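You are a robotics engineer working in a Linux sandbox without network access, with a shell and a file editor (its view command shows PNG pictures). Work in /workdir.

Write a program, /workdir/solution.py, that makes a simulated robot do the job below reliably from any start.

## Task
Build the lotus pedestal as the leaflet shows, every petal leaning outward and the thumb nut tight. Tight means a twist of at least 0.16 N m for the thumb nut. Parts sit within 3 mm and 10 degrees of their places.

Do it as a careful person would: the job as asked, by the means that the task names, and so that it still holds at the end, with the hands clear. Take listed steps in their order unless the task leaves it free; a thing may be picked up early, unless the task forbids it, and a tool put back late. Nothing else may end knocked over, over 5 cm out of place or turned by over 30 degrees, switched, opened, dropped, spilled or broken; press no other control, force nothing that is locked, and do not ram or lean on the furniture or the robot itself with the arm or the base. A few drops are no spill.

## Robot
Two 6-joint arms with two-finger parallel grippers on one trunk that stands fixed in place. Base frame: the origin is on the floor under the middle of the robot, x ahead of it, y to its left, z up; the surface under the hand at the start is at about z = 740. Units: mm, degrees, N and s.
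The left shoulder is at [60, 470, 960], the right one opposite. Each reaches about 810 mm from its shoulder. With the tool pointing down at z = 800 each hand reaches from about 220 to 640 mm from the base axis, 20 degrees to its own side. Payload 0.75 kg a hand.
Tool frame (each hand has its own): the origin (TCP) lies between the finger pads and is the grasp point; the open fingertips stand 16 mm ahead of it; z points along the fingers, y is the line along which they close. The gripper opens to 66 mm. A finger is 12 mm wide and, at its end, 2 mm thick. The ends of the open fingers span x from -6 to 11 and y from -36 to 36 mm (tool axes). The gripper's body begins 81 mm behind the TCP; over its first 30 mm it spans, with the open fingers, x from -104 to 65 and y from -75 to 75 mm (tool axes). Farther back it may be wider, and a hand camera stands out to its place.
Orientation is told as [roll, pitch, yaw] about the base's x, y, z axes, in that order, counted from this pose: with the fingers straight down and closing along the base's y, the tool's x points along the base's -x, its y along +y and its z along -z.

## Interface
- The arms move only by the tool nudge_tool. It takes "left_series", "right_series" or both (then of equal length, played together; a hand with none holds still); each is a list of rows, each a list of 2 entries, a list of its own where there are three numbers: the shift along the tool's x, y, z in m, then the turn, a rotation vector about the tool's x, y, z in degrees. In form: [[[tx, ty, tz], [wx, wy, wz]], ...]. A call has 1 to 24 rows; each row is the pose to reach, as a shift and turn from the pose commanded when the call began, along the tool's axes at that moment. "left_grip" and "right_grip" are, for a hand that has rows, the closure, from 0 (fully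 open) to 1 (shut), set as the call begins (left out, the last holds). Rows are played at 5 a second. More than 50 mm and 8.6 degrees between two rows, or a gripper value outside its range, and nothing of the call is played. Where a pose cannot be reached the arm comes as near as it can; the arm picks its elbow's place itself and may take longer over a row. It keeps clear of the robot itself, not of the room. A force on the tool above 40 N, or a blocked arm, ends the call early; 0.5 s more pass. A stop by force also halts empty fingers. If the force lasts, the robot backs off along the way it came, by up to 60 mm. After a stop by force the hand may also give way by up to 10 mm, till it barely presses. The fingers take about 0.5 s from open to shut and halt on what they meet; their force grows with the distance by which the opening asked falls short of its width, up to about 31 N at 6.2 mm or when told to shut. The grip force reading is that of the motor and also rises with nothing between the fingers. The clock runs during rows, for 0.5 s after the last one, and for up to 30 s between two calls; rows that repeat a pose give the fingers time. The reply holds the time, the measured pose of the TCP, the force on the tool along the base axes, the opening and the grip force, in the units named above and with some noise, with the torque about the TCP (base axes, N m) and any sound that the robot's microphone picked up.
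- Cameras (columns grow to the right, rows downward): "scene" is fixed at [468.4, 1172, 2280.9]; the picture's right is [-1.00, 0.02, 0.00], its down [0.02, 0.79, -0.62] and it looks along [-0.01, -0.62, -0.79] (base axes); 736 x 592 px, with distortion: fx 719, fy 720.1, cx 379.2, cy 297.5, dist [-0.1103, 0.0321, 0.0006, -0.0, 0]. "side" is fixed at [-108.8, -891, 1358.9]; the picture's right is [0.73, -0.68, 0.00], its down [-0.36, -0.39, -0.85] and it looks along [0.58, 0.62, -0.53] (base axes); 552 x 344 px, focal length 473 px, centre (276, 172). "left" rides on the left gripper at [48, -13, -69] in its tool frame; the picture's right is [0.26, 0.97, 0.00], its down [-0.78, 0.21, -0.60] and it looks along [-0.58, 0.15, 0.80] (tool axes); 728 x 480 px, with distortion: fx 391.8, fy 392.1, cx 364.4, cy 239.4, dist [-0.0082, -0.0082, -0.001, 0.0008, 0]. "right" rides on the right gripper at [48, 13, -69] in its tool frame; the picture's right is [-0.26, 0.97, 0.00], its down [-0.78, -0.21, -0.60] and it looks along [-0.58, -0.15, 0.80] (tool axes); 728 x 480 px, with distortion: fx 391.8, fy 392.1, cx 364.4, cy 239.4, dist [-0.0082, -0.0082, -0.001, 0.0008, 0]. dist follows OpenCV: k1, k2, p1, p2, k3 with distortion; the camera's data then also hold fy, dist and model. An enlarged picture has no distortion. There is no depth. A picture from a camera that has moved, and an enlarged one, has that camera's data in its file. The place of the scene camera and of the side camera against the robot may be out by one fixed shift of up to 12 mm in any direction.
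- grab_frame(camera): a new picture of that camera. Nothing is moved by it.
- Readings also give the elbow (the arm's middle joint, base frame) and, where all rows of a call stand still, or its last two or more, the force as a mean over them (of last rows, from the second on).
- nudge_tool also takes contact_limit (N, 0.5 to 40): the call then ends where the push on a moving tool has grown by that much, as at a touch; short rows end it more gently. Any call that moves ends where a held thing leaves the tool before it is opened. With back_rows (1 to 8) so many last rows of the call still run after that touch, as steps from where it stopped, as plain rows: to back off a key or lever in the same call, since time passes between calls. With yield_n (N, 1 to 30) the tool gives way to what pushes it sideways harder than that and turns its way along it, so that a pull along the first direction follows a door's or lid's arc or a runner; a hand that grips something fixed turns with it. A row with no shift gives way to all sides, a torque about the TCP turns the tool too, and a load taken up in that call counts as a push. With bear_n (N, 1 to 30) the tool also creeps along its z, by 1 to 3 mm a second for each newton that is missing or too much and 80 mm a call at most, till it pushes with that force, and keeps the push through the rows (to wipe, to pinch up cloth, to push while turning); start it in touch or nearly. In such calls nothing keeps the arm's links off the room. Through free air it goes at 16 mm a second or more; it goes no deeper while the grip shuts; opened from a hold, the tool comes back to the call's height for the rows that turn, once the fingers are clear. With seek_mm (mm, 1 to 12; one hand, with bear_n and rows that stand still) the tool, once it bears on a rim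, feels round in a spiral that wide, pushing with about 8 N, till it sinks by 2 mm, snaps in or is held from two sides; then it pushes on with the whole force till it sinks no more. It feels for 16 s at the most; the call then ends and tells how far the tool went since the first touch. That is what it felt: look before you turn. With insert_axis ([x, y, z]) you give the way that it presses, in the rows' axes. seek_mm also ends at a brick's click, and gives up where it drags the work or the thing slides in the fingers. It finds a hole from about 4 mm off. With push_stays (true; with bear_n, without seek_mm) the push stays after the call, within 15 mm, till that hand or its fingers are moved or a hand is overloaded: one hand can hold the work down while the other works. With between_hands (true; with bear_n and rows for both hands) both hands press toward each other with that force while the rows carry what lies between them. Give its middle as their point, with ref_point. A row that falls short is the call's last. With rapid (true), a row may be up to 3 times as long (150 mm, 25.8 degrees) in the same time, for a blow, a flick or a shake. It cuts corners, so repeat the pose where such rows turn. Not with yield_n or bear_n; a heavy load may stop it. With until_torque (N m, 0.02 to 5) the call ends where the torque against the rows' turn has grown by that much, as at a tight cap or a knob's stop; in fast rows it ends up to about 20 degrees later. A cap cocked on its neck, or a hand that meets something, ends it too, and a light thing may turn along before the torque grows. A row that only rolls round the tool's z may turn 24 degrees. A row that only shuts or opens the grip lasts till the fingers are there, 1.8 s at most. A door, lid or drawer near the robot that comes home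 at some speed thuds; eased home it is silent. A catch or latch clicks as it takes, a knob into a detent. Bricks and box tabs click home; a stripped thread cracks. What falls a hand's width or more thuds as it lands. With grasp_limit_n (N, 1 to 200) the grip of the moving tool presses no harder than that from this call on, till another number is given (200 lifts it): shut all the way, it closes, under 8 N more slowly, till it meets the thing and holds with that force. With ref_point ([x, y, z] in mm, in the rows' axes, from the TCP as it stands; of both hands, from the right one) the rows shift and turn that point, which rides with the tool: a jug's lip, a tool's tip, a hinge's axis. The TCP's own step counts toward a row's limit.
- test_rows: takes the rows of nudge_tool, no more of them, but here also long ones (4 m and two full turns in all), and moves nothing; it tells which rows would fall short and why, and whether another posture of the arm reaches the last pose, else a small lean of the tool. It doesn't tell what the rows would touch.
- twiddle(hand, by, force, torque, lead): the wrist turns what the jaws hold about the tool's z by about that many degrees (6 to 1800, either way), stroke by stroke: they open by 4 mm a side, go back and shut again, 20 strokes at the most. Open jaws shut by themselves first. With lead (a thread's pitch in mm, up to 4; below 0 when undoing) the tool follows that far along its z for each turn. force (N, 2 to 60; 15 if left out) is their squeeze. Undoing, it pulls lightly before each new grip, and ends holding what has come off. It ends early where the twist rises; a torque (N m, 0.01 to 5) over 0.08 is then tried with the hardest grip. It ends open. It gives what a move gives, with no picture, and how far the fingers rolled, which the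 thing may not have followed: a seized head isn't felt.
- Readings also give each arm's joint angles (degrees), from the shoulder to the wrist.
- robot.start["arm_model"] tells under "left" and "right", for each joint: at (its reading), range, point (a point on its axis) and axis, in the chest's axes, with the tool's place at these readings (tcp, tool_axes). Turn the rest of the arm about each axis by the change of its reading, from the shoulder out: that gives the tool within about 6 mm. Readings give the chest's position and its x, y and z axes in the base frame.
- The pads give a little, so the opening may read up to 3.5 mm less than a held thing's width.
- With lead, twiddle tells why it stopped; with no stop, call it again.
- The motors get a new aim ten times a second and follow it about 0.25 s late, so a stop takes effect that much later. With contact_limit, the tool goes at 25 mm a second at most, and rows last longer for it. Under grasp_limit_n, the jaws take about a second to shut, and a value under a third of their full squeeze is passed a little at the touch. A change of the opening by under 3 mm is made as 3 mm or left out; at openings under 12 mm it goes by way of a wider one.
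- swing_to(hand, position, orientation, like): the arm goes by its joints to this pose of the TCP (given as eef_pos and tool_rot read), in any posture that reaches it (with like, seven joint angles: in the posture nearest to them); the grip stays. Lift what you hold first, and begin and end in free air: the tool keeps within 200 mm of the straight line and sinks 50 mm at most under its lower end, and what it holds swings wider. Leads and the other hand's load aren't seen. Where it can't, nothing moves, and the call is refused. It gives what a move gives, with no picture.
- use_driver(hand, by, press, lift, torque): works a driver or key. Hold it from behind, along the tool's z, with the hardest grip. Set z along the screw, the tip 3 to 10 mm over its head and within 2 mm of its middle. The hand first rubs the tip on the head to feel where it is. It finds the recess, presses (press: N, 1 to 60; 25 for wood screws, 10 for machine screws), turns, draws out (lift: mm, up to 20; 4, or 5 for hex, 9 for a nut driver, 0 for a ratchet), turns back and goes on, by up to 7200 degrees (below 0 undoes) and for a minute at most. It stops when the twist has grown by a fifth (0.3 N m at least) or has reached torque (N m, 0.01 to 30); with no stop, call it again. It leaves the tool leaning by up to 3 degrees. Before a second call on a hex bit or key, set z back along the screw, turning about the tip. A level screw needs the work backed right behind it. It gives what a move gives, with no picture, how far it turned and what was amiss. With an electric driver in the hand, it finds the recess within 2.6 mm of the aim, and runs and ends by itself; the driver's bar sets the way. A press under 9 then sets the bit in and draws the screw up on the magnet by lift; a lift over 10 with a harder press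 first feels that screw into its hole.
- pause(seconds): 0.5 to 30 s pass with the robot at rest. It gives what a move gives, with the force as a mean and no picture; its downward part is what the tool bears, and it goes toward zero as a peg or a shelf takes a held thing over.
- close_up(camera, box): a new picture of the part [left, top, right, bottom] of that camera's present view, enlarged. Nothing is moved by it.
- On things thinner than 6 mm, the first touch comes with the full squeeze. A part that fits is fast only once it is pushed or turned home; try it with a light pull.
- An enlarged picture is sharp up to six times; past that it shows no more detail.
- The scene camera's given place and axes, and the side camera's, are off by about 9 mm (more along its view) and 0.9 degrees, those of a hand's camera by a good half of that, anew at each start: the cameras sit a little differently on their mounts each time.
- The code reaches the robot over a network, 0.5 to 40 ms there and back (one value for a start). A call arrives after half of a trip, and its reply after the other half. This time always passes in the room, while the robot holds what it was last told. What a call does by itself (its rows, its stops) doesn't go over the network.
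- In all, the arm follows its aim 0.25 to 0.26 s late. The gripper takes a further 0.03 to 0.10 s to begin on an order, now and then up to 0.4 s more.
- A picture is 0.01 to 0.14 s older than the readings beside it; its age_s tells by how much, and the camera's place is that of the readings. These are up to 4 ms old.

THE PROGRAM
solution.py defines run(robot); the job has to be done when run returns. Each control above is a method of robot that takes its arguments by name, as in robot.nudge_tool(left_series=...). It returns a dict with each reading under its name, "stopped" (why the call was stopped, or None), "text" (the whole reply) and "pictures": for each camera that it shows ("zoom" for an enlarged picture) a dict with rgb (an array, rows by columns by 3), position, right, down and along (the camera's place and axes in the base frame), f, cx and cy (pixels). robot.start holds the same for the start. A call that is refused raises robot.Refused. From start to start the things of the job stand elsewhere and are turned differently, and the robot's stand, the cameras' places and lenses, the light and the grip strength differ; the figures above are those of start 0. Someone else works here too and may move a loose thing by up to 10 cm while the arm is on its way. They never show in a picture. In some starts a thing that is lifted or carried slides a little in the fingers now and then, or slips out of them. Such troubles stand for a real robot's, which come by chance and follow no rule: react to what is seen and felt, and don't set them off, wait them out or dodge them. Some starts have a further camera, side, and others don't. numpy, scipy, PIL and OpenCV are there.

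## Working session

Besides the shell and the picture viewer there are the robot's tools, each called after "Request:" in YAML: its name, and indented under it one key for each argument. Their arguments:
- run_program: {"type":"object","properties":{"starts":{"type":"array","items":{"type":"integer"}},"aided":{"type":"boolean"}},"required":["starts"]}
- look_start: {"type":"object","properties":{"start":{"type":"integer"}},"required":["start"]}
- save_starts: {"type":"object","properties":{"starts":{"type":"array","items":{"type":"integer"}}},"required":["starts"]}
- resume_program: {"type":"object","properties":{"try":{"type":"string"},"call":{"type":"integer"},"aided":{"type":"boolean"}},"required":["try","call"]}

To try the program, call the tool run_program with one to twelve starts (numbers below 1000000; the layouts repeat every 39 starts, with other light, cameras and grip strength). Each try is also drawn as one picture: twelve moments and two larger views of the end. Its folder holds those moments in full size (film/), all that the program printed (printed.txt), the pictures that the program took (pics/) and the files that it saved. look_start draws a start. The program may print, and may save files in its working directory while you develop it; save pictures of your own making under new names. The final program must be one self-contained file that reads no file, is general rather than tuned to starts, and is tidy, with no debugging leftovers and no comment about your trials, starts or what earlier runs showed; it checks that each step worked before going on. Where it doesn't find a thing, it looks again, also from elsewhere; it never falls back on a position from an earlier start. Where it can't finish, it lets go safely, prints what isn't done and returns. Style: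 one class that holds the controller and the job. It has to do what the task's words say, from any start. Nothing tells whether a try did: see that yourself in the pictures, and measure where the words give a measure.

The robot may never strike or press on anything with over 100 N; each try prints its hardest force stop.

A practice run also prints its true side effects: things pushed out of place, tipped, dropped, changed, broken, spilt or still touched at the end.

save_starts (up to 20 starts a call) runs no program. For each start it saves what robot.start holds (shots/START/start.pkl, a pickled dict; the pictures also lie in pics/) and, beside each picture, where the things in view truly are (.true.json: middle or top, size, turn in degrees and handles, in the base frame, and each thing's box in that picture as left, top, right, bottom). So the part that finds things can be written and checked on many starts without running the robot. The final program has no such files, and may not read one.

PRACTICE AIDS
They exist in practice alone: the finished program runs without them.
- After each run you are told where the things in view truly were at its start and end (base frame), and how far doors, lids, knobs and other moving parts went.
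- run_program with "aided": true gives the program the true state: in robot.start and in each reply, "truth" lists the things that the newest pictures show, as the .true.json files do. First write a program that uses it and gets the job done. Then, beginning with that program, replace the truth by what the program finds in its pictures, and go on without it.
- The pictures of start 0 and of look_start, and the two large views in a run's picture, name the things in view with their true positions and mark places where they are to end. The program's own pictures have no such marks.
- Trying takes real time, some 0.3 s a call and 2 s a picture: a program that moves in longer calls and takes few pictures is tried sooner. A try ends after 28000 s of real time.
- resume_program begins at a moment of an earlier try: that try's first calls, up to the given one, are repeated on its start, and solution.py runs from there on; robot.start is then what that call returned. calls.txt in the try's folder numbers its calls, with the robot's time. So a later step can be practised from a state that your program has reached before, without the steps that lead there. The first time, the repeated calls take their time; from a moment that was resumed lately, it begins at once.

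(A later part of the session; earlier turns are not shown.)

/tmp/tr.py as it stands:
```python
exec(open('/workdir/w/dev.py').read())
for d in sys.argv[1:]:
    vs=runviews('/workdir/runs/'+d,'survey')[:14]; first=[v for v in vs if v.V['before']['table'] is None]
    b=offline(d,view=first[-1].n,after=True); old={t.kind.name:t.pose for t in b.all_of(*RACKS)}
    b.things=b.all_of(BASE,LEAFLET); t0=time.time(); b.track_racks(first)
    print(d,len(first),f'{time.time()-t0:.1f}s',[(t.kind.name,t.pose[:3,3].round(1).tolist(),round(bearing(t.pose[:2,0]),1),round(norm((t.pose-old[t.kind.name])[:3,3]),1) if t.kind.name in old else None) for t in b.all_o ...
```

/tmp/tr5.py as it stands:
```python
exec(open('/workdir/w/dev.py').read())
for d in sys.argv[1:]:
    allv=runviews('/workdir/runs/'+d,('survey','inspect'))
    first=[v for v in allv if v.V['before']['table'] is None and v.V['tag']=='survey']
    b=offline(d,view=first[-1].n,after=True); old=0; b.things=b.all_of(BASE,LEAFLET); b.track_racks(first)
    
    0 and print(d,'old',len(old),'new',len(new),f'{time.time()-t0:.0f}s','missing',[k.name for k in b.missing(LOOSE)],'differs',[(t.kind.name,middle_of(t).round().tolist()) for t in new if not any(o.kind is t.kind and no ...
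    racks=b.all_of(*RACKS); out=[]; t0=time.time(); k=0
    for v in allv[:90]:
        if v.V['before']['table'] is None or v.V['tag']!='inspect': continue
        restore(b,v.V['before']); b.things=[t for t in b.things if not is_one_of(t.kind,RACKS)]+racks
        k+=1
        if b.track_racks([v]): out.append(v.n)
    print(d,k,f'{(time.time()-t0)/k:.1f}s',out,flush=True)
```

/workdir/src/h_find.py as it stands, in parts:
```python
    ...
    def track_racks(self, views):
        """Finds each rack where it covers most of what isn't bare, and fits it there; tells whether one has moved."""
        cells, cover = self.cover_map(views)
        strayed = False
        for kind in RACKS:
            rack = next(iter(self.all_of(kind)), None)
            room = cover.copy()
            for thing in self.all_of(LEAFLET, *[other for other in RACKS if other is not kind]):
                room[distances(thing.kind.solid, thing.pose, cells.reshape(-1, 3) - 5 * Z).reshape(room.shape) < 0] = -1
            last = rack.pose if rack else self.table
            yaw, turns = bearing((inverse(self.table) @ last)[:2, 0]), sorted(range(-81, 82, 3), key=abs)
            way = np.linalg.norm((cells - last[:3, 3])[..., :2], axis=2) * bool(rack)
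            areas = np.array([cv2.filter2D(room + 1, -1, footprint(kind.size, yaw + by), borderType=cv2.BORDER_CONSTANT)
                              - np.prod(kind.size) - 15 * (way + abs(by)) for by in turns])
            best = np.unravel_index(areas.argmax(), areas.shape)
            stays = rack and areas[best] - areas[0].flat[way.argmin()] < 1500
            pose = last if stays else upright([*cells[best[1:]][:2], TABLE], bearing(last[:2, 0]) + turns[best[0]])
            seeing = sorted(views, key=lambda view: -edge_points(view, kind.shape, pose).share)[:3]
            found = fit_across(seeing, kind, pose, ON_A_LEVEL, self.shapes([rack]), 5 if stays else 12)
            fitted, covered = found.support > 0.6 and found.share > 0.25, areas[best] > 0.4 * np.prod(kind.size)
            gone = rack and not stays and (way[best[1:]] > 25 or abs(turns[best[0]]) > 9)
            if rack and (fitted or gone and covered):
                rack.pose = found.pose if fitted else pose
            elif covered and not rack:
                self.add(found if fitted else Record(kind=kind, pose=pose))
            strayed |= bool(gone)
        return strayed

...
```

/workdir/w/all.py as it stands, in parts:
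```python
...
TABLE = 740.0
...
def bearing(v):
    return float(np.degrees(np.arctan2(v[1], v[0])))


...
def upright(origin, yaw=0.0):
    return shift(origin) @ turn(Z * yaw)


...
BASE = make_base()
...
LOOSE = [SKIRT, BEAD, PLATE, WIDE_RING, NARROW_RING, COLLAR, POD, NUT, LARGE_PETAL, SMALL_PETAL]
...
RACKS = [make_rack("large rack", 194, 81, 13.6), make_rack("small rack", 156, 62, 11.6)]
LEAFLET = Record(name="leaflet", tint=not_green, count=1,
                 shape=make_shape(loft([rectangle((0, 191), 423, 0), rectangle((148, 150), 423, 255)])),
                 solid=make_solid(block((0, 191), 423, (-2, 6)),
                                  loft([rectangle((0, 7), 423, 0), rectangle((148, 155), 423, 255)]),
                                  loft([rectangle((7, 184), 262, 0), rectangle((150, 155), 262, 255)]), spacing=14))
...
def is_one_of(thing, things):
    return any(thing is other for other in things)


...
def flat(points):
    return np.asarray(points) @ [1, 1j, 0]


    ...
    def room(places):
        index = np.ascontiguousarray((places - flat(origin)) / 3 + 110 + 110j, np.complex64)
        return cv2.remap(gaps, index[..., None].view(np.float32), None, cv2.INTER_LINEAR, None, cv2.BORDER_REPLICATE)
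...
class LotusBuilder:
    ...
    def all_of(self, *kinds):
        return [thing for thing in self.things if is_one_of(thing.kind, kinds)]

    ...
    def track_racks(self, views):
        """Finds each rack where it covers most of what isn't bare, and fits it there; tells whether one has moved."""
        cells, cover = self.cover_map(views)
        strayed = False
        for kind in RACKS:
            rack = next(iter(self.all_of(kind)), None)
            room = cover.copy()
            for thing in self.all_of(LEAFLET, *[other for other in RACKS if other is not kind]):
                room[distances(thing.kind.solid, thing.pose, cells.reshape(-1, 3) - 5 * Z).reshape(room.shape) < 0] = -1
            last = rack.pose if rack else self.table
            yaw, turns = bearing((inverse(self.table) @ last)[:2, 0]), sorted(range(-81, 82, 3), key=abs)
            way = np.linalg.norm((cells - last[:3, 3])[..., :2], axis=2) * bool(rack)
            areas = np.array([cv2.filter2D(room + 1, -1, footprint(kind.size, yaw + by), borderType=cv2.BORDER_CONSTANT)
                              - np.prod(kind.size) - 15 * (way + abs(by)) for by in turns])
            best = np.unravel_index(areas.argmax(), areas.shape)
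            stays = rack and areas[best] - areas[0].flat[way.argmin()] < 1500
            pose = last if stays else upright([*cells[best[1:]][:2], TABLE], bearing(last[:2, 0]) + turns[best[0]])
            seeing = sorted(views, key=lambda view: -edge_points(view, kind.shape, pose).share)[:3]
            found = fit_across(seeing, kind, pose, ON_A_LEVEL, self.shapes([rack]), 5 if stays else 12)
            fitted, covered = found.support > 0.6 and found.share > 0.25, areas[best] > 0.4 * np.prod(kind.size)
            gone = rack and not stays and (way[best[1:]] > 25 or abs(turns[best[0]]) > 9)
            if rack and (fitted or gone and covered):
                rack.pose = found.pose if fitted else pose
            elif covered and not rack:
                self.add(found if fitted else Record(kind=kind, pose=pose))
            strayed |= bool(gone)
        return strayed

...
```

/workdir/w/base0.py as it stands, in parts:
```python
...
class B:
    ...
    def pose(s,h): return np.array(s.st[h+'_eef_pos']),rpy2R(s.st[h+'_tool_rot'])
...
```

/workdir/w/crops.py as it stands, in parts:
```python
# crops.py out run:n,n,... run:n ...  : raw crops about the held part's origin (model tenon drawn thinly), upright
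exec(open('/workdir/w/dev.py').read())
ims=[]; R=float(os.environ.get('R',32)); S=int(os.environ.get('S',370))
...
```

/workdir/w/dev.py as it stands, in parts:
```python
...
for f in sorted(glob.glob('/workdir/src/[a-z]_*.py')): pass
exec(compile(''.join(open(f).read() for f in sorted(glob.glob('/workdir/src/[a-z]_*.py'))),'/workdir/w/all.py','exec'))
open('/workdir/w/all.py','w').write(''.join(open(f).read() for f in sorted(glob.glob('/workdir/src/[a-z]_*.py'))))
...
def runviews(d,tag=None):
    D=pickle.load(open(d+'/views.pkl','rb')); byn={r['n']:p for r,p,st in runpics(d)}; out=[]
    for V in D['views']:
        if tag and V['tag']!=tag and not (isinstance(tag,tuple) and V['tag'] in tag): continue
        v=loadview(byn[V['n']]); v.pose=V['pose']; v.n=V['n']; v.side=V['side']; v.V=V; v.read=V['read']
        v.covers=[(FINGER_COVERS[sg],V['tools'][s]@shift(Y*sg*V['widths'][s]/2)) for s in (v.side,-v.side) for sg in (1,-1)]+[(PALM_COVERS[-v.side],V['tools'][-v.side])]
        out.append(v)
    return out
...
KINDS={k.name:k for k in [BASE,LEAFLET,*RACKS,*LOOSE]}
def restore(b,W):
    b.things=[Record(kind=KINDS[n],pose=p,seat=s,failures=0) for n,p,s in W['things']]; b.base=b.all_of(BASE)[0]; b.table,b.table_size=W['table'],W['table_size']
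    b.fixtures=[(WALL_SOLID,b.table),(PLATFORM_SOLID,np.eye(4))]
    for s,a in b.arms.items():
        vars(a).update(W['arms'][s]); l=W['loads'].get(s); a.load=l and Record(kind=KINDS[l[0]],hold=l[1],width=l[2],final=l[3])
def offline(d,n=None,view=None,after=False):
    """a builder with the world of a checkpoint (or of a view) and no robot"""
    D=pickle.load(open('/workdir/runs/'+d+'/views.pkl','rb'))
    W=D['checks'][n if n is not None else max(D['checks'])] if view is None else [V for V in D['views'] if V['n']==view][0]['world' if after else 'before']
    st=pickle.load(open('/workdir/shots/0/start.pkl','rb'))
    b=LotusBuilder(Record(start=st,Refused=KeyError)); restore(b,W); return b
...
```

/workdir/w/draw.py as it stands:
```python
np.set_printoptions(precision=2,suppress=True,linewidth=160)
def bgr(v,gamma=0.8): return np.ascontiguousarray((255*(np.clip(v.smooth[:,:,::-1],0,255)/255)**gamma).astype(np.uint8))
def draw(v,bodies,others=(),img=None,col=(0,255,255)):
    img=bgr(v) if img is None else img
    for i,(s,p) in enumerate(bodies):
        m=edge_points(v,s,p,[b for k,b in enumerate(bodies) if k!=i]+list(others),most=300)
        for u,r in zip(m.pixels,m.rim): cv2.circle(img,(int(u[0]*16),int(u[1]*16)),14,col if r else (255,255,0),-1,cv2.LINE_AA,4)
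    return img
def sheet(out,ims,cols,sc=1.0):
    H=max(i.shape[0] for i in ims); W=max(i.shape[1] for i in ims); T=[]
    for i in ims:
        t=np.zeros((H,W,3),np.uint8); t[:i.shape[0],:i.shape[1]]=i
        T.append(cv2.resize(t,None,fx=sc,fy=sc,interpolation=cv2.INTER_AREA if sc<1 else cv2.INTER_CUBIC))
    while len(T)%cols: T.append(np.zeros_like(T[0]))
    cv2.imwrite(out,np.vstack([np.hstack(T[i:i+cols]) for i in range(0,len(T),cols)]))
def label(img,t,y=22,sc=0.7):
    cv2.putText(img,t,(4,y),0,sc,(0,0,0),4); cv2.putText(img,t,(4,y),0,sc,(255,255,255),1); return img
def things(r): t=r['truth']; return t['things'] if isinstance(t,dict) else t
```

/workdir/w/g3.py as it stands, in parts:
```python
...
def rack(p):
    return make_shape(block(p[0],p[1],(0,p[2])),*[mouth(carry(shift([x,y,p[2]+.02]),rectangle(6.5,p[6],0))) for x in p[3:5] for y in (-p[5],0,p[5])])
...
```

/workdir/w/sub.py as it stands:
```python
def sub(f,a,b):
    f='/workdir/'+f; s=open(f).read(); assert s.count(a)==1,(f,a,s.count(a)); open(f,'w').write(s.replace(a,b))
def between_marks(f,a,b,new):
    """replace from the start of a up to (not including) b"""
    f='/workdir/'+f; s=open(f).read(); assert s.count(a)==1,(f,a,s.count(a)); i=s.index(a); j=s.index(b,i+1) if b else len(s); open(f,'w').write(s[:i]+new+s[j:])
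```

```bash
cd /workdir && cat src/j_stack.py src/l_nut.py
```

```text
    # ------------------------------------------------------------ the base and its post

    def put_base(self, pose):
        for thing in self.built():
            thing.pose = pose @ thing.seat

    def assembly(self):
        """The base with all that is built onto it, as one kind of thing."""
        return Record(shape=joined([(thing.kind.shape, thing.seat) for thing in self.built()]), tint=None)

    def watch(self, arm, frame_points=None):
        """Takes a free hand to where it has the whole base in view, out of the other's way."""
        toward = self.azimuth_of(arm, self.base.pose[:3, 3])
        wishes = [(abs(aside) / 30 + abs(rise - 38) / 20 + abs(distance - 370) / 50, toward + aside * arm.side, rise, distance)
                  for aside in (10, -10, 30, -35, 55) for rise in (38, 50, 26, 64) for distance in (370, 300)]
        points = carry(self.base.pose, [[0, 0, 60], [0, 0, POST_TOP]])
        frame_points = self.base_frame() if frame_points is None else frame_points
        view = self.look_at(arm, points, wishes, self.built(), frame_points)
        if view is None and not self.other(arm).load and self.park(self.other(arm)):
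            view = self.look_at(arm, points, wishes, self.built(), frame_points)
        return need(view, "can't get a look at the base")

    def side_views(self, arm, points, frame_points, earlier=()):
        """Close views of points, from well apart, as many as make two with the earlier ones."""
        target, views = points.mean(0), list(earlier)
        toward = self.azimuth_of(arm, target)
        for _ in range(2 - len(earlier)):
            taken = [(view.pose[:3, 3] - target) * [1, 1, 0] for view in views]
            wishes = [(abs(rise - 35) / 50 + distance / 120 + (not taken) * (abs(aside) < 30) * 0.4
                       + sum(max(60 - angle_between(eye, heading(toward + aside)), 0) / 12 for eye in taken),
                       toward + aside, rise, distance)
                      for aside in range(-75, 91, 15) for rise in (22, 35, 50) for distance in (170, 220)]
            views += filter(None, [self.look_at(arm, points, wishes, frame_points=frame_points)])
        return views[len(earlier):]

    def base_frame(self):
        return carry(self.base.pose, np.vstack([circle(95, 0, 8), circle(60, POST_TOP + 30, 8)]))

    def locate_base(self, arm, view=None):
        """Brings the base's pose up to date from where the arm watches it, and seeks it if it was moved."""
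        whole, others = self.assembly(), self.shapes(self.built())
        holder = self.other(arm)
        others += [(holder.load.kind.shape, self.tool(holder) @ holder.load.hold)] if holder.load else []
        view = view or self.look(arm, self.base_frame())
        found = fit_across([view], whole, self.base.pose, [5, 5, 1.5, 0.4, 0.4, 4], others)
        if found.support < 0.62:
            guesses = [(whole, self.base.pose @ turn(Z * yaw), ON_A_LEVEL) for yaw in range(-180, 180, 6)]
            wide = self.look(arm)
            sought = best_match([wide], guesses if self.built(*PETALS) else guesses[25:35], 130, [], tried=8)
            found = sought if sought and sought.support > found.support + 0.05 else found
            need(found.support > 0.5, "the base isn't to be seen")
        self.put_base(upright([*found.pose[:2, 3], TABLE], bearing(found.pose[:2, 0])))
        return view

    def true_view(self, view, things, others=()):
        """Corrects a view's camera so that it sees built things where they are known to be.

        Petals have play in their slots, so they count only where too little else shows.
        """
        for chosen in ([thing for thing in things if not is_one_of(thing.kind, PETALS)], things):
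            whole = Record(shape=joined([(thing.kind.shape, thing.seat) for thing in chosen]), tint=None)
            middle = shift(carry(self.base.pose, whole.shape.points).mean(0) * [0, 0, 1] - Z * TABLE)
            whole.shape = joined([(whole.shape, inverse(middle))])
            pose = self.base.pose @ middle
            found = fit_across([view], whole, pose, [3, 3, 2.5, 0.5, 0.5, 1.5], [*self.shapes(chosen), *others])
            if found.support > 0.5:
                view.pose, view.error = pose @ inverse(found.pose) @ view.pose, 0.35
                break
        return found.support

    def threading(self, arm, kind, hold, width):
        """The best way to lower a part so held over the post, or None."""
        level, obstacles = LEVELS[kind.name], self.obstacles()
        seats = [upright(Z * level, yaw) for yaw in range(0, 360, 60 if kind.period == 60 else 12)]
        options = [Record(cost=0.0, seat=seat, pose=self.base.pose @ shift(Z * (POST_TOP + 14 - level)) @ seat @ inverse(hold))
                   for seat in seats]
        best = None
        for option in self.ranked(arm, options)[:7]:
            seated = self.base.pose @ option.seat @ inverse(hold)
            for option.drop in (0, 6, 12, 20):
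                poses = [shift(Z * (option.drop + rise)) @ seated for rise in (0, 15, 35)]
                room = self.room_for(arm, poses, min(width + 10, 66), obstacles)
                if room > 1.5:
                    option.cost += option.drop / 5 + (1 - room / 10) ** 2 + self.strain(arm, self.reach(arm, poses[0]))
                    best = option if best is None or option.cost < best.cost else best
                    break
        return best

    def plan_hub_grasp(self, arm, thing):
        """The grasp with which a round part is best put on the post; else any, to lay it down better or to turn it over."""
        by_style = {}
        for tilt in (0, 15, 25, 35, 45, 52):
            for flip in (0, 180):
                grasps = hub_grasps(thing.kind, tilt, flip)
                clear = list(islice(self.clear_grasps(arm, thing, grasps), 4))
                if clear:
                    by_style[tilt, flip] = min(clear, key=lambda grasp: grasp.cost)
        for (tilt, _), grasp in by_style.items():
            if thing.kind is NUT:
                grasp.cost += tilt
            else:
                way = self.threading(arm, thing.kind, grasp.hold, grasp.width)
                grasp.cost += way.cost + (tilt / 60) ** 2 if way else 20 + tilt / 20
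        if not by_style and thing.pose[2, 2] < 0.3:
            return self.plan_passing(arm, thing, upturned_grasps(thing.kind))
        return min(by_style.values(), key=lambda grasp: grasp.cost, default=None)

    def aim_over_post(self, arm, way):
        """Holds the part just over the post, and measures it against the post with both cameras."""
        load, watcher = arm.load, self.other(arm)
        hover = shift(Z * (POST_TOP + 14 - way.seat[2, 3])) @ self.base.pose @ way.seat
        need(self.bring(arm, hover @ inverse(load.hold)), "no way to the post")
        need(arm.load, f"the {load.kind.name} slipped")
        part = self.tool(arm) @ load.hold
        top = np.vstack([corners_of(load.kind, part), carry(self.base.pose, circle(45, POST_TOP - 90, 6))])
        views = [self.watch(watcher, top), self.look(arm, top)]
        seen = [self.true_view(view, self.built(), [(load.kind.shape, part)]) for view in views]
        if min(seen) < 0.5 and load.kind is NUT:
            views += self.side_views(watcher, carry(self.base.pose, circle(3, POST_TOP, 6)), top, views[:1])
            seen += [self.true_view(view, self.built(), [(load.kind.shape, part)]) for view in views[2:]]
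        need(max(seen) > 0.5, "the post isn't where it was")
        need(self.measure_load(arm, views, [3, 3, 3, 4, 4, 4]) > 0.5, f"the {load.kind.name} isn't seen in the jaws")

    def lower(self, arm, pose, pace, sway):
        """Lowers the tool to the pose, swaying where it is held up; tells how far above it stays."""
        self.glide(arm, shift(-Z * 1.5) @ pose, pace, free=False)
        for radius in sway:
            short = self.tool(arm)[2, 3] - pose[2, 3]
            if short < 2.0 or not arm.load:
                break
            press = shift(Z * max(short - 7, -3)) @ pose
            around = [moved(press, np.r_[heading(angle) * radius, 0, 0, 1.2 * radius * np.sin(np.radians(2 * angle + 40))])
                      for angle in range(0, 361, 45)] + [press]
            route = [joints for joints in (self.reach(arm, place) for place in around) if joints is not None]
            self.follow({arm.side: route or [self.joints(arm)]}, 2 * radius, False)
            if self.tool(arm)[2, 3] - pose[2, 3] < short - 2:
                self.glide(arm, shift(-Z * 2.5) @ pose, pace, free=False)
        return self.tool(arm)[2, 3] - pose[2, 3]

    def put_on_post(self, arm):
        """Lowers the held round part over the post, down to its seat."""
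        load, watcher = arm.load, self.other(arm)
        kind, level = load.kind, LEVELS[load.kind.name]
        self.locate_base(watcher, self.watch(watcher))
        way = self.threading(arm, kind, load.hold, load.width)
        if way is None:
            self.lay_down(arm)
            return self.arrange_base()
        self.aim_over_post(arm, way)
        seated = self.base.pose @ way.seat @ inverse(load.hold)
        over = shift(Z * (POST_TOP - 8 - level)) @ seated
        self.glide(arm, shift(Z * 12) @ over)
        self.settle(arm, shift(Z * 12) @ over, load.hold[:3, 3])
        short = self.lower(arm, shift(Z * max(168 - level, 0)) @ seated, 9, (1.5, 3))
        if short < 4 and level + way.drop < 168:
            short = self.lower(arm, shift(Z * way.drop) @ seated, 14, (1.5, 1.5, 2.5))
        if short > 5 and arm.load and self.tool(arm)[2, 3] - seated[2, 3] > 165 - level:
            self.glide(arm, shift(Z * 25) @ over, 14, free=False)
            need(False, f"the {kind.name} doesn't go over the post")
        self.let_go(arm, load.width + 12)
        self.confirm_seated(watcher, kind, way.seat)

    def confirm_seated(self, watcher, kind, seat):
        """Takes a part for built in, if the watching hand sees it on its seat."""
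        view = self.look(watcher, self.base_frame())
        thing = self.add(Record(kind=kind, pose=self.base.pose @ seat), seat)
        self.locate_base(watcher, view)
        self.true_view(view, self.built())
        fits = [fit(view, kind.shape, shift(Z * rise) @ thing.pose, [1, 1, 2, 1, 1, 3], self.shapes([thing]), None, (8, 4))
                for rise in np.arange(0, POST_TOP - seat[2, 3], 4)]
        found = max(fits, key=lambda match: match.support + 0.1 * (match is fits[0]))
        if found.support < 0.45 or found.pose[2, 3] - thing.pose[2, 3] > 2.5:
            self.forget(thing)
            need(False, f"the {kind.name} isn't on its seat")

    def handle(self):
        """The width and height at which the base is gripped: by its post, until the seed pod hides that."""
        top = self.built(NUT) or self.built(POD)
        return (top[0].kind.grip[0], top[0].seat[2, 3] + top[0].kind.grip[1]) if top else (16, 171)

    def shift_base(self, arm, target):
        """Lifts the base a little, or slides it, to the target; False if the arm can't."""
        obstacles, handle = self.obstacles(arm, self.built()), self.handle()
        lift = 0 if self.built(POD) else 8 if self.base_can_slide(target, obstacles) else 42
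        change, opening = step_between(self.base.pose, target), min(handle[0] + 18, 66)
        options = [Record(cost=(tilt / 25) ** 2, hold=hub_hold(handle, azimuth, tilt, flip))
                   for azimuth in range(30, 390, 60) for tilt in (0, 12, 25, 40) for flip in (0, 180)[:2 if tilt else 1]]
        for option in options:
            option.pose = self.base.pose @ inverse(option.hold)
            end = self.reach(arm, target @ inverse(option.hold))
            option.cost += np.inf if end is None else self.strain(arm, end)
        stack = [(thing.kind.solid, thing.pose) for thing in self.built()]
        for option in self.ranked(arm, options):
            poses = [shift(Z * lift) @ moved(self.base.pose, change * part) @ inverse(option.hold)
                     for part in np.linspace(0, 1, 3 + int(max(norm(change[:3]) / 15, abs(change[5]) / 8)))]
            route = [self.reach(arm, pose) for pose in poses]
            away = unit(Z * 0.3 - option.pose[:3, 2])
            if (option.cost == np.inf or self.room_for(arm, poses, handle[0] + 8, obstacles) < 4
                    or np.abs(np.diff(route, axis=0)).max() > 35
                    or self.room_for(arm, [shift(away * back) @ option.pose for back in (0, 20, 44)], opening, stack) < 1
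                    or not self.travel(arm, shift(away * 44) @ option.pose, width=min(opening + 6, 66))):
                continue
            self.grip_base(arm, option.hold, away)
            sag = np.array([0, -1.0, -0.55, 0, 0, 0]) * (lift > 0)
            self.follow({arm.side: [joints + sag for joints in route]}, 12, False)
            self.follow({arm.side: self.line(arm, self.tool(arm), target @ inverse(option.hold)) or route[-1:]}, 5, False)
            self.put_base(target)
            self.let_go(arm, opening + 2, away)
            return True
        return False

    def base_can_slide(self, target, obstacles):
        return all(self.clearance([(BASE.solid, shift(Z * 4) @ between(self.base.pose, target, part))], obstacles,
                                  5, table=False) >= 4 for part in np.linspace(0, 1, 9))

    def grip_base(self, arm, hold, away):
        """Looks from close by, and shuts the jaws on the base's handle."""
        width, height = self.handle()
        view = self.look(arm, carry(self.base.pose, np.vstack([circle(45, 110, 6), circle(5, POST_TOP, 6)])))
        camera, spot = view.pose, carry(self.base.pose, Z * height)
        need(self.true_view(view, self.built()) > 0.5, "the base isn't where it was")
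        pose = shift(carry(camera @ inverse(view.pose), spot) - spot) @ self.base.pose @ inverse(hold)
        self.glide(arm, pose, 16, width=min(width + 18, 66))
        self.settle(arm, pose, tolerance=1.3, tries=2)
        if not -5 < self.grip(arm, 0) - width < 3.5:
            self.let_go(arm, width + 24, away)
            need(False, "the grip on the base failed")

    def base_place(self):
        """The nearest free place for the base at which the right hand can stand upright over its post."""
        here = self.base.pose[:3, 3]
        places = np.array([here + [x, y, 8] for x in range(-160, 161, 8) for y in range(-240, 241, 8)])
        room = np.min([distances(*body, places) for body in self.obstacles(spare=self.built())], axis=0) - 87
        edge = carry(inverse(self.table), places)[:, 0] + self.table_size[0]
        right, left = (np.linalg.norm((places - shoulder_of(side))[:, :2], axis=1) for side in (-1, 1))
        way = np.linalg.norm((places - here)[:, :2], axis=1)
        spans = ([(right - 515) / 14, (left - 700) / 45] if len(self.built(*PETALS)) == 12
                 else [(right - 535) / 30, (left - 635) / 22])
        faults = [*spans, (88 - edge) / 12, (28 - room) / 14]
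        costs = (np.maximum(faults, 0) ** 2).sum(0) + way / 200 + (0.8 + 99 * (room < 5)) * (way > 0)
        return places[costs.argmin()] - 8 * Z

    def arrange_base(self, yaw=0.0):
        """Brings the base to a handy place and turns it by yaw, with the right hand if that is free."""
        arm = self.arms[1 if self.arms[-1].load else -1]
        watcher = self.other(arm)
        self.locate_base(*([arm, self.watch(arm)] if watcher.load else [watcher, self.watch(watcher)]))
        place = self.base_place()
        for part in (1, 0.5):
            target = between(self.base.pose, upright(place, bearing(self.base.pose[:2, 0]) + yaw), part)
            if norm(step_between(self.base.pose, target)) < 1 or self.shift_base(arm, target):
                return self.locate_base(*([arm, self.watch(arm)] if watcher.load else [watcher]))
        need(False, "the base can't be moved")


    # ------------------------------------------------------------ the thumb nut

    def set_on_stud(self, arm):
        """Lowers the held nut over the stud's tip, down to the thread."""
        load, watcher = arm.load, self.other(arm)
        if angle_between(load.hold[:3, 2], -Z) > 8 or norm(load.hold[:2, 3]) > 4.5:
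            return self.lay_down(arm)
        self.locate_base(watcher, self.watch(watcher))
        seats = [upright(Z * POST_TOP, yaw) for yaw in range(0, 360, 15)]
        ways = self.ranked(arm, [Record(cost=0.0, seat=seat, pose=shift(Z * 16) @ self.base.pose @ seat @ inverse(load.hold))
                                 for seat in seats])
        if not ways:
            self.lay_down(arm)
            return self.arrange_base()
        self.aim_over_post(arm, ways[0])
        entry = self.base.pose @ ways[0].seat @ inverse(load.hold)
        offset = self.peck(arm, entry, np.zeros(3), 5.5)
        if offset is not None:
            self.glide(arm, shift(offset - Z * 11) @ entry, 4, free=False)
        if offset is None or not self.sits_on_stud(watcher, arm):
            self.draw_back(arm, [Z * 25])
            need(False, "the thumb nut doesn't go over the stud")
        arm.load = None
        self.grip(arm, 42)
        self.add(Record(kind=NUT, pose=self.base.pose @ shift(Z * (POST_TOP - 10))), shift(Z * (POST_TOP - 10)))

    def sits_on_stud(self, watcher, arm):
        """Whether both hands see the held nut upright and well down on the stud."""
        part = self.tool(arm) @ need(arm.load, "the thumb nut slipped").hold
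        top = carry(self.base.pose, np.vstack([circle(45, 120, 6), circle(15, POST_TOP + 15, 6)]))
        views = [self.look(arm, top), self.look(watcher, top)]
        for view in views:
            self.true_view(view, self.built(), [(NUT.shape, part)])
        self.measure_load(arm, views, [2, 2, 3, 5, 5, 5])
        seat = inverse(self.base.pose) @ self.tool(arm) @ arm.load.hold
        return seat[2, 3] < POST_TOP - 6 and norm(seat[:2, 3]) < 3 and angle_between(seat[:3, 2], Z) < 9

    def wrist(self, arm, joints):
        """The hand's angle about its own axis; it grows in the sense that tightens."""
        return -arm.side * joints[5]

    def upright_over(self, arm, place, angle):
        """The pose of the tool upright at the place with the hand at that angle, or None if that is out of reach."""
        joints = joints_of(arm.side, frame(place, -Z, X))
        pose = None if joints is None else tool_of(arm.side, np.r_[joints[:5], arm.offsets[5] - arm.side * angle])
        return None if pose is None or self.reach(arm, pose) is None else pose

    def roll(self, arm, place, angle, step=23, width=None, **options):
        """Turns the upright hand to that angle. Rolling shakes the other joints loose, so their friction isn't led."""
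        goal = joints_of(arm.side, frame(place, -Z, X)) - arm.offsets
        aim = np.r_[(goal + (usual_lag(arm.side, goal) + arm.learnt_lag).mean(0))[:5], arm.aim[5]]
        rows = self.within_limits(arm, [aim] * (1 if width is None else 3))
        rows += list(np.linspace(aim, np.r_[aim[:5], -arm.side * angle], 2 + int(abs(angle - self.wrist(arm, aim)) / step))[1:])
        return self.play({arm.side: rows}, width, **options)

    def sight_nut(self, watcher):
        """Measures where the base stands and how far down the stud the nut is."""
        nut = self.built(NUT)[0]
        view = self.locate_base(watcher)
        self.true_view(view, self.built(BASE, *STACK[:-1], *PETALS))
        fits = [fit_across([view], NUT, self.base.pose @ shift(Z * height), [1, 1, 3, 1, 1, 1], self.shapes([nut]))
                for height in np.arange(LEVELS[NUT.name], POST_TOP - 2, 4)]
        found = max(fits, key=lambda match: match.support)
        nut.seen = found.support > 0.4
        if found.support > 0.55:
            nut.seat = shift(Z * (found.pose[2, 3] - TABLE))
            nut.pose = self.base.pose @ nut.seat
        return nut

    def straddle(self, arm, nut, angle):
        """Brings the open, upright hand round the nut at that angle; tells where the tool then stands.

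        Small misses are left alone: the jaws draw the base under the hand's axis.
        """
        place, here = nut.pose[:3, 3] + Z * (TIP[2] + NUT.grip[1] + 0.5), self.tool(arm)[:3, 3]
        near = norm((here - place)[:2]) < 5 and abs(here[2] - place[2]) < 12
        if near:
            place[:2] = (here + 0.25 * (place - here))[:2]
        pose = self.upright_over(arm, place, angle)
        need(pose is not None, "the thumb nut is out of reach")
        if near:
            self.roll(arm, place, angle, width=42)
        else:
            self.withdraw(arm)
            need(self.bring(arm, shift(Z * 30) @ pose, width=56), "no way to the thumb nut")
            self.settle(arm, shift(Z * 30) @ pose, TIP * Z, 1.2)
            self.glide(arm, pose, 12, free=False)
        self.settle(arm, pose, TIP * Z, 2.0, 2)
        return place

    def withdraw(self, arm):
        """Lifts an empty hand that is about the stud clear of it."""
        if norm(self.tool(arm)[:3, 3] - carry(self.base.pose, Z * POST_TOP)) < 70:
            self.let_go(arm, 56, Z)

    def turn_nut(self):
        """Turns the nut down the stud stroke by stroke, and tightens it."""
        arm = min(self.arms.values(), key=lambda arm: norm(shoulder_of(arm.side) - self.base.pose[:3, 3]) + 25 * arm.side)
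        watcher, toward = self.other(arm), self.azimuth_of(self.other(arm), self.base.pose[:3, 3])
        if self.upright_over(arm, carry(self.base.pose, Z * (POST_TOP + 43)), 0) is None:
            self.withdraw(arm)
            return self.arrange_base()
        wishes = [(abs(aside) / 60 + rise / 40, toward + aside, rise, 330)
                  for aside in range(-60, 61, 20) for rise in (15, 25, 35)]
        need(self.look_at(watcher, carry(self.base.pose, circle(15, 160, 6)), wishes, self.built()),
             "can't get a look at the thumb nut")
        seated = self.twist > 0.12
        for _ in range(14):
            nut = self.sight_nut(watcher)
            place = self.straddle(arm, nut, 0 if seated else -STROKE)
            if self.grip(arm, 0) < 12 and not nut.seen:
                self.forget(nut)
                self.withdraw(arm)
                need(False, "the thumb nut isn't on the stud")
            if abs(arm.width - NUT.grip[0] + 1.5) < 2:
                step = 23 if nut.seat[2, 3] > LEVELS[NUT.name] + 1 else 12
                seated = seated or not self.roll(arm, place - Z * 4, STROKE - 20, step, until_torque=0.14) or arm.moment > 0.11
                seated = seated and self.tighten(arm, place)
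            self.grip(arm, 42)
            if self.twist >= TIGHT:
                return self.withdraw(arm)
        need(False, "the thumb nut doesn't get tight")

    def tighten(self, arm, place):
        """Turns the gripped nut by degrees, bearing down so that the base stays; False if it still runs free."""
        moments = []
        while len(moments) < 9 and self.twist < TIGHT and arm.width > NUT.grip[0] - 2.5:
            self.roll(arm, place - Z * 16, self.wrist(arm, arm.aim) + 2.5)
            moments.append(arm.moment)
            self.twist = max(self.twist, sum(moments[-2:]) / 2)
            if len(moments) > 2 and max(moments[-3:]) < 0.12:
                return False
        return True
```

```bash
cd /workdir && cat > /tmp/tr6.py <<'E'
exec(open('/workdir/w/dev.py').read())
DBG=[]
src=open("/workdir/w/all.py").read().replace("            gone = rack","            DBG.append((kind.name[:5],round(areas[best]),round(areas[0].flat[way.argmin()]),round(way[best[1:]]),turns[best[0]],round(found.support,2),round(found.share,2)))\n            gone = rack"); exec(src); KINDS={k.name:k for k in [BASE,LEAFLET,*RACKS,*LOOSE]}
d=sys.argv[1]
allv=runviews('/workdir/runs/'+d,('survey','inspect'))
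first=[v for v in allv if v.V['before']['table'] is None and v.V['tag']=='survey']
b=offline(d,view=first[-1].n,after=True); b.things=b.all_of(BASE,LEAFLET); b.track_racks(first)
racks=b.all_of(*RACKS)
for v in allv:
    if v.V['before']['table'] is None or v.V['tag']!='inspect' or v.n>int(sys.argv[2]): continue
    restore(b,v.V['before']); b.things=[t for t in b.things if not is_one_of(t.kind,RACKS)]+racks
    DBG.clear(); s=b.track_racks([v]); print(v.n,s,DBG,racks[0].pose[:3,3],racks[1].pose[:3,3])
E
python3 /tmp/tr6.py 028_start7 395 | tail -14
```

```text
216 False [('large', 5454, 5125, 5, 0, 0.99, np.float64(0.33)), ('small', 1, 1, 0, 0, 0.0, np.float64(0.0))] [547.59 356.12 743.05] [ 564.82 -332.87  737.59]
218 False [('large', 2135, 1642, 11, 0, 0.99, np.float64(0.26)), ('small', 1, 1, 0, 0, 0.0, np.float64(0.0))] [547.1  356.79 743.38] [ 564.82 -332.87  737.59]
229 False [('large', 6934, 6654, 6, 0, 0.84, np.float64(0.3)), ('small', 1, 1, 0, 0, 0.0, np.float64(0.0))] [545.3  353.93 743.26] [ 564.82 -332.87  737.59]
231 False [('large', 7406, 6569, 11, 0, 0.99, np.float64(0.17)), ('small', 1, 1, 0, 0, 0.97, np.float64(0.16))] [545.3  353.93 743.26] [ 564.82 -332.87  737.59]
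236 False [('large', 2699, 2378, 14, 0, 0.96, np.float64(0.3)), ('small', 1, 1, 0, 0, 0.0, np.float64(0.0))] [550.27 354.48 743.57] [ 564.82 -332.87  737.59]
248 False [('large', 15747, 15198, 10, 0, 0.98, np.float64(0.46)), ('small', 1, 1, 0, 0, 0.0, np.float64(0.0))] [547.03 356.34 743.26] [ 564.82 -332.87  737.59]
250 False [('large', 2270, 1679, 11, 0, 0.99, np.float64(0.26)), ('small', 1, 1, 0, 0, 0.0, np.float64(0.0))] [546.57 356.39 743.45] [ 564.82 -332.87  737.59]
263 False [('large', -10, -10, 1, 0, 0.0, np.float64(0.0)), ('small', 1, 1, 0, 0, 0.0, np.float64(0.0))] [546.57 356.39 743.45] [ 564.82 -332.87  737.59]
308 False [('large', 17052, 17044, 5, 0, 0.97, np.float64(0.66)), ('small', 559, 1, 708, 21, 0.0, np.float64(0.0))] [546.26 354.29 743.52] [ 564.82 -332.87  737.59]
310 True [('large', 22070, 22003, 17, 0, 0.98, np.float64(0.84)), ('small', 7915, 1, 712, -6, 0.29, np.float64(0.15))] [547.03 354.52 743.71] [554.54 379.19 740.  ]
333 True [('large', -1944, -16746, 125, -3, 0.0, np.float64(0.05)), ('small', 2121, 2073, 0, 3, 0.09, np.float64(0.24))] [547.03 354.52 743.71] [554.54 379.19 740.  ]
335 True [('large', -1888, -17281, 124, 0, 0.0, np.float64(0.0)), ('small', 5043, 5043, 0, 0, 0.09, np.float64(0.18))] [547.03 354.52 743.71] [554.54 379.19 740.  ]
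390 True [('large', -2707, -11613, 87, -72, 0.09, np.float64(0.41)), ('small', 15545, 10166, 53, 6, 1.0, np.float64(0.17))] [547.03 354.52 743.71] [546.99 327.12 740.  ]
392 True [('large', -1532, -16813, 153, -12, 0.02, np.float64(0.61)), ('small', 664, 586, 0, -3, 0.04, np.float64(0.1))] [547.03 354.52 743.71] [546.99 327.12 740.  ]
```

```bash
cd /workdir && python3 - <<'E'
exec(open('w/sub.py').read())
sub('src/h_find.py','''cells.reshape(-1, 3) - 5 * Z).reshape(room.shape) < 0] = -1''','''cells.reshape(-1, 3)).reshape(room.shape) < 4] = -1''')
sub('src/h_find.py','''            last = rack.pose if rack else self.table
''','''            last = upright([*rack.pose[:2, 3], TABLE], bearing(rack.pose[:2, 0])) if rack else self.table
''')
E
(timeout 570 python3 /tmp/tr5.py 028_start19 028_start23 028_start1 028_start7 028_start8 028_start10 > /tmp/o1.txt 2>&1 &) ; timeout 560 python3 /tmp/tr5.py 028_start13 028_start18 028_start20 028_start22 028_start24 028_start25 > /tmp/o2.txt 2>&1; sleep 10; cut -c1-150 /tmp/o1.txt /tmp/o2.txt;  python3 /tmp/tr.py 028_start{1,7,8,10,13,18,19,20,22,23,24,25} | cut -c1-150
```

```text
028_start19 62 0.6s [350, 352, 355, 358, 360, 363, 365, 368, 370, 377, 379, 386, 441, 443, 450, 452, 455, 457, 466, 468, 477, 479, 482, 484, 487, 489,
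028_start23 18 0.6s [282, 320, 322, 379, 394]
028_start1 44 0.6s []
028_start7 51 0.6s []
028_start8 30 0.6s []
028_start10 41 0.6s []
028_start13 32 0.6s []
028_start18 27 0.6s []
028_start20 46 0.6s []
028_start22 44 0.6s []
028_start24 62 0.6s []
028_start25 67 0.6s []
028_start1 14 0.7s [('large rack', [615.9, 352.6, 739.4], -0.2, 0.5), ('small rack', [609.9, -307.3, 738.8], 3.2, 0.7)]
028_start7 14 0.8s [('large rack', [547.8, 354.3, 741.4], 4.2, 1.3), ('small rack', [562.7, -334.2, 738.1], 1.2, 0.7)]
028_start8 14 0.8s [('large rack', [607.4, 405.7, 739.8], -0.5, 1.4), ('small rack', [585.9, -263.5, 740.2], 1.7, 0.1)]
028_start10 14 0.7s [('large rack', [619.9, 300.0, 738.0], -1.1, 670.6), ('small rack', [613.4, -389.3, 740.0], -0.5, 0.1)]
028_start13 14 0.9s [('large rack', [605.3, 373.8, 740.3], -11.8, 0.1), ('small rack', [622.6, -328.6, 741.1], -0.2, 0.0)]
028_start18 14 0.7s [('large rack', [574.3, 400.0, 740.2], -0.3, 0.3), ('small rack', [565.9, -287.1, 740.4], -1.4, 0.6)]
028_start19 14 0.7s [('large rack', [631.2, 414.9, 740.3], 4.6, 0.1), ('small rack', [613.4, -282.5, 740.4], -0.1, 0.3)]
028_start20 14 0.6s [('large rack', [571.8, 246.7, 739.3], -1.2, 0.0), ('small rack', [560.9, -443.9, 740.3], -1.3, 0.5)]
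028_start22 14 0.7s [('large rack', [549.8, 308.7, 738.8], 1.0, 0.6), ('small rack', [571.8, -380.1, 739.9], 0.4, 0.2)]
028_start23 14 0.7s [('large rack', [553.9, 297.7, 740.3], -0.1, 0.9), ('small rack', [561.3, -388.1, 740.4], -0.6, 0.3)]
028_start24 14 0.7s [('large rack', [570.9, 300.8, 740.6], -0.4, 0.0), ('small rack', [564.7, -388.4, 739.9], -0.5, 0.4)]
028_start25 14 0.7s [('large rack', [562.8, 368.9, 739.4], 1.2, 0.3), ('small rack', [578.6, -322.2, 738.5], 2.1, 2.5)]
```

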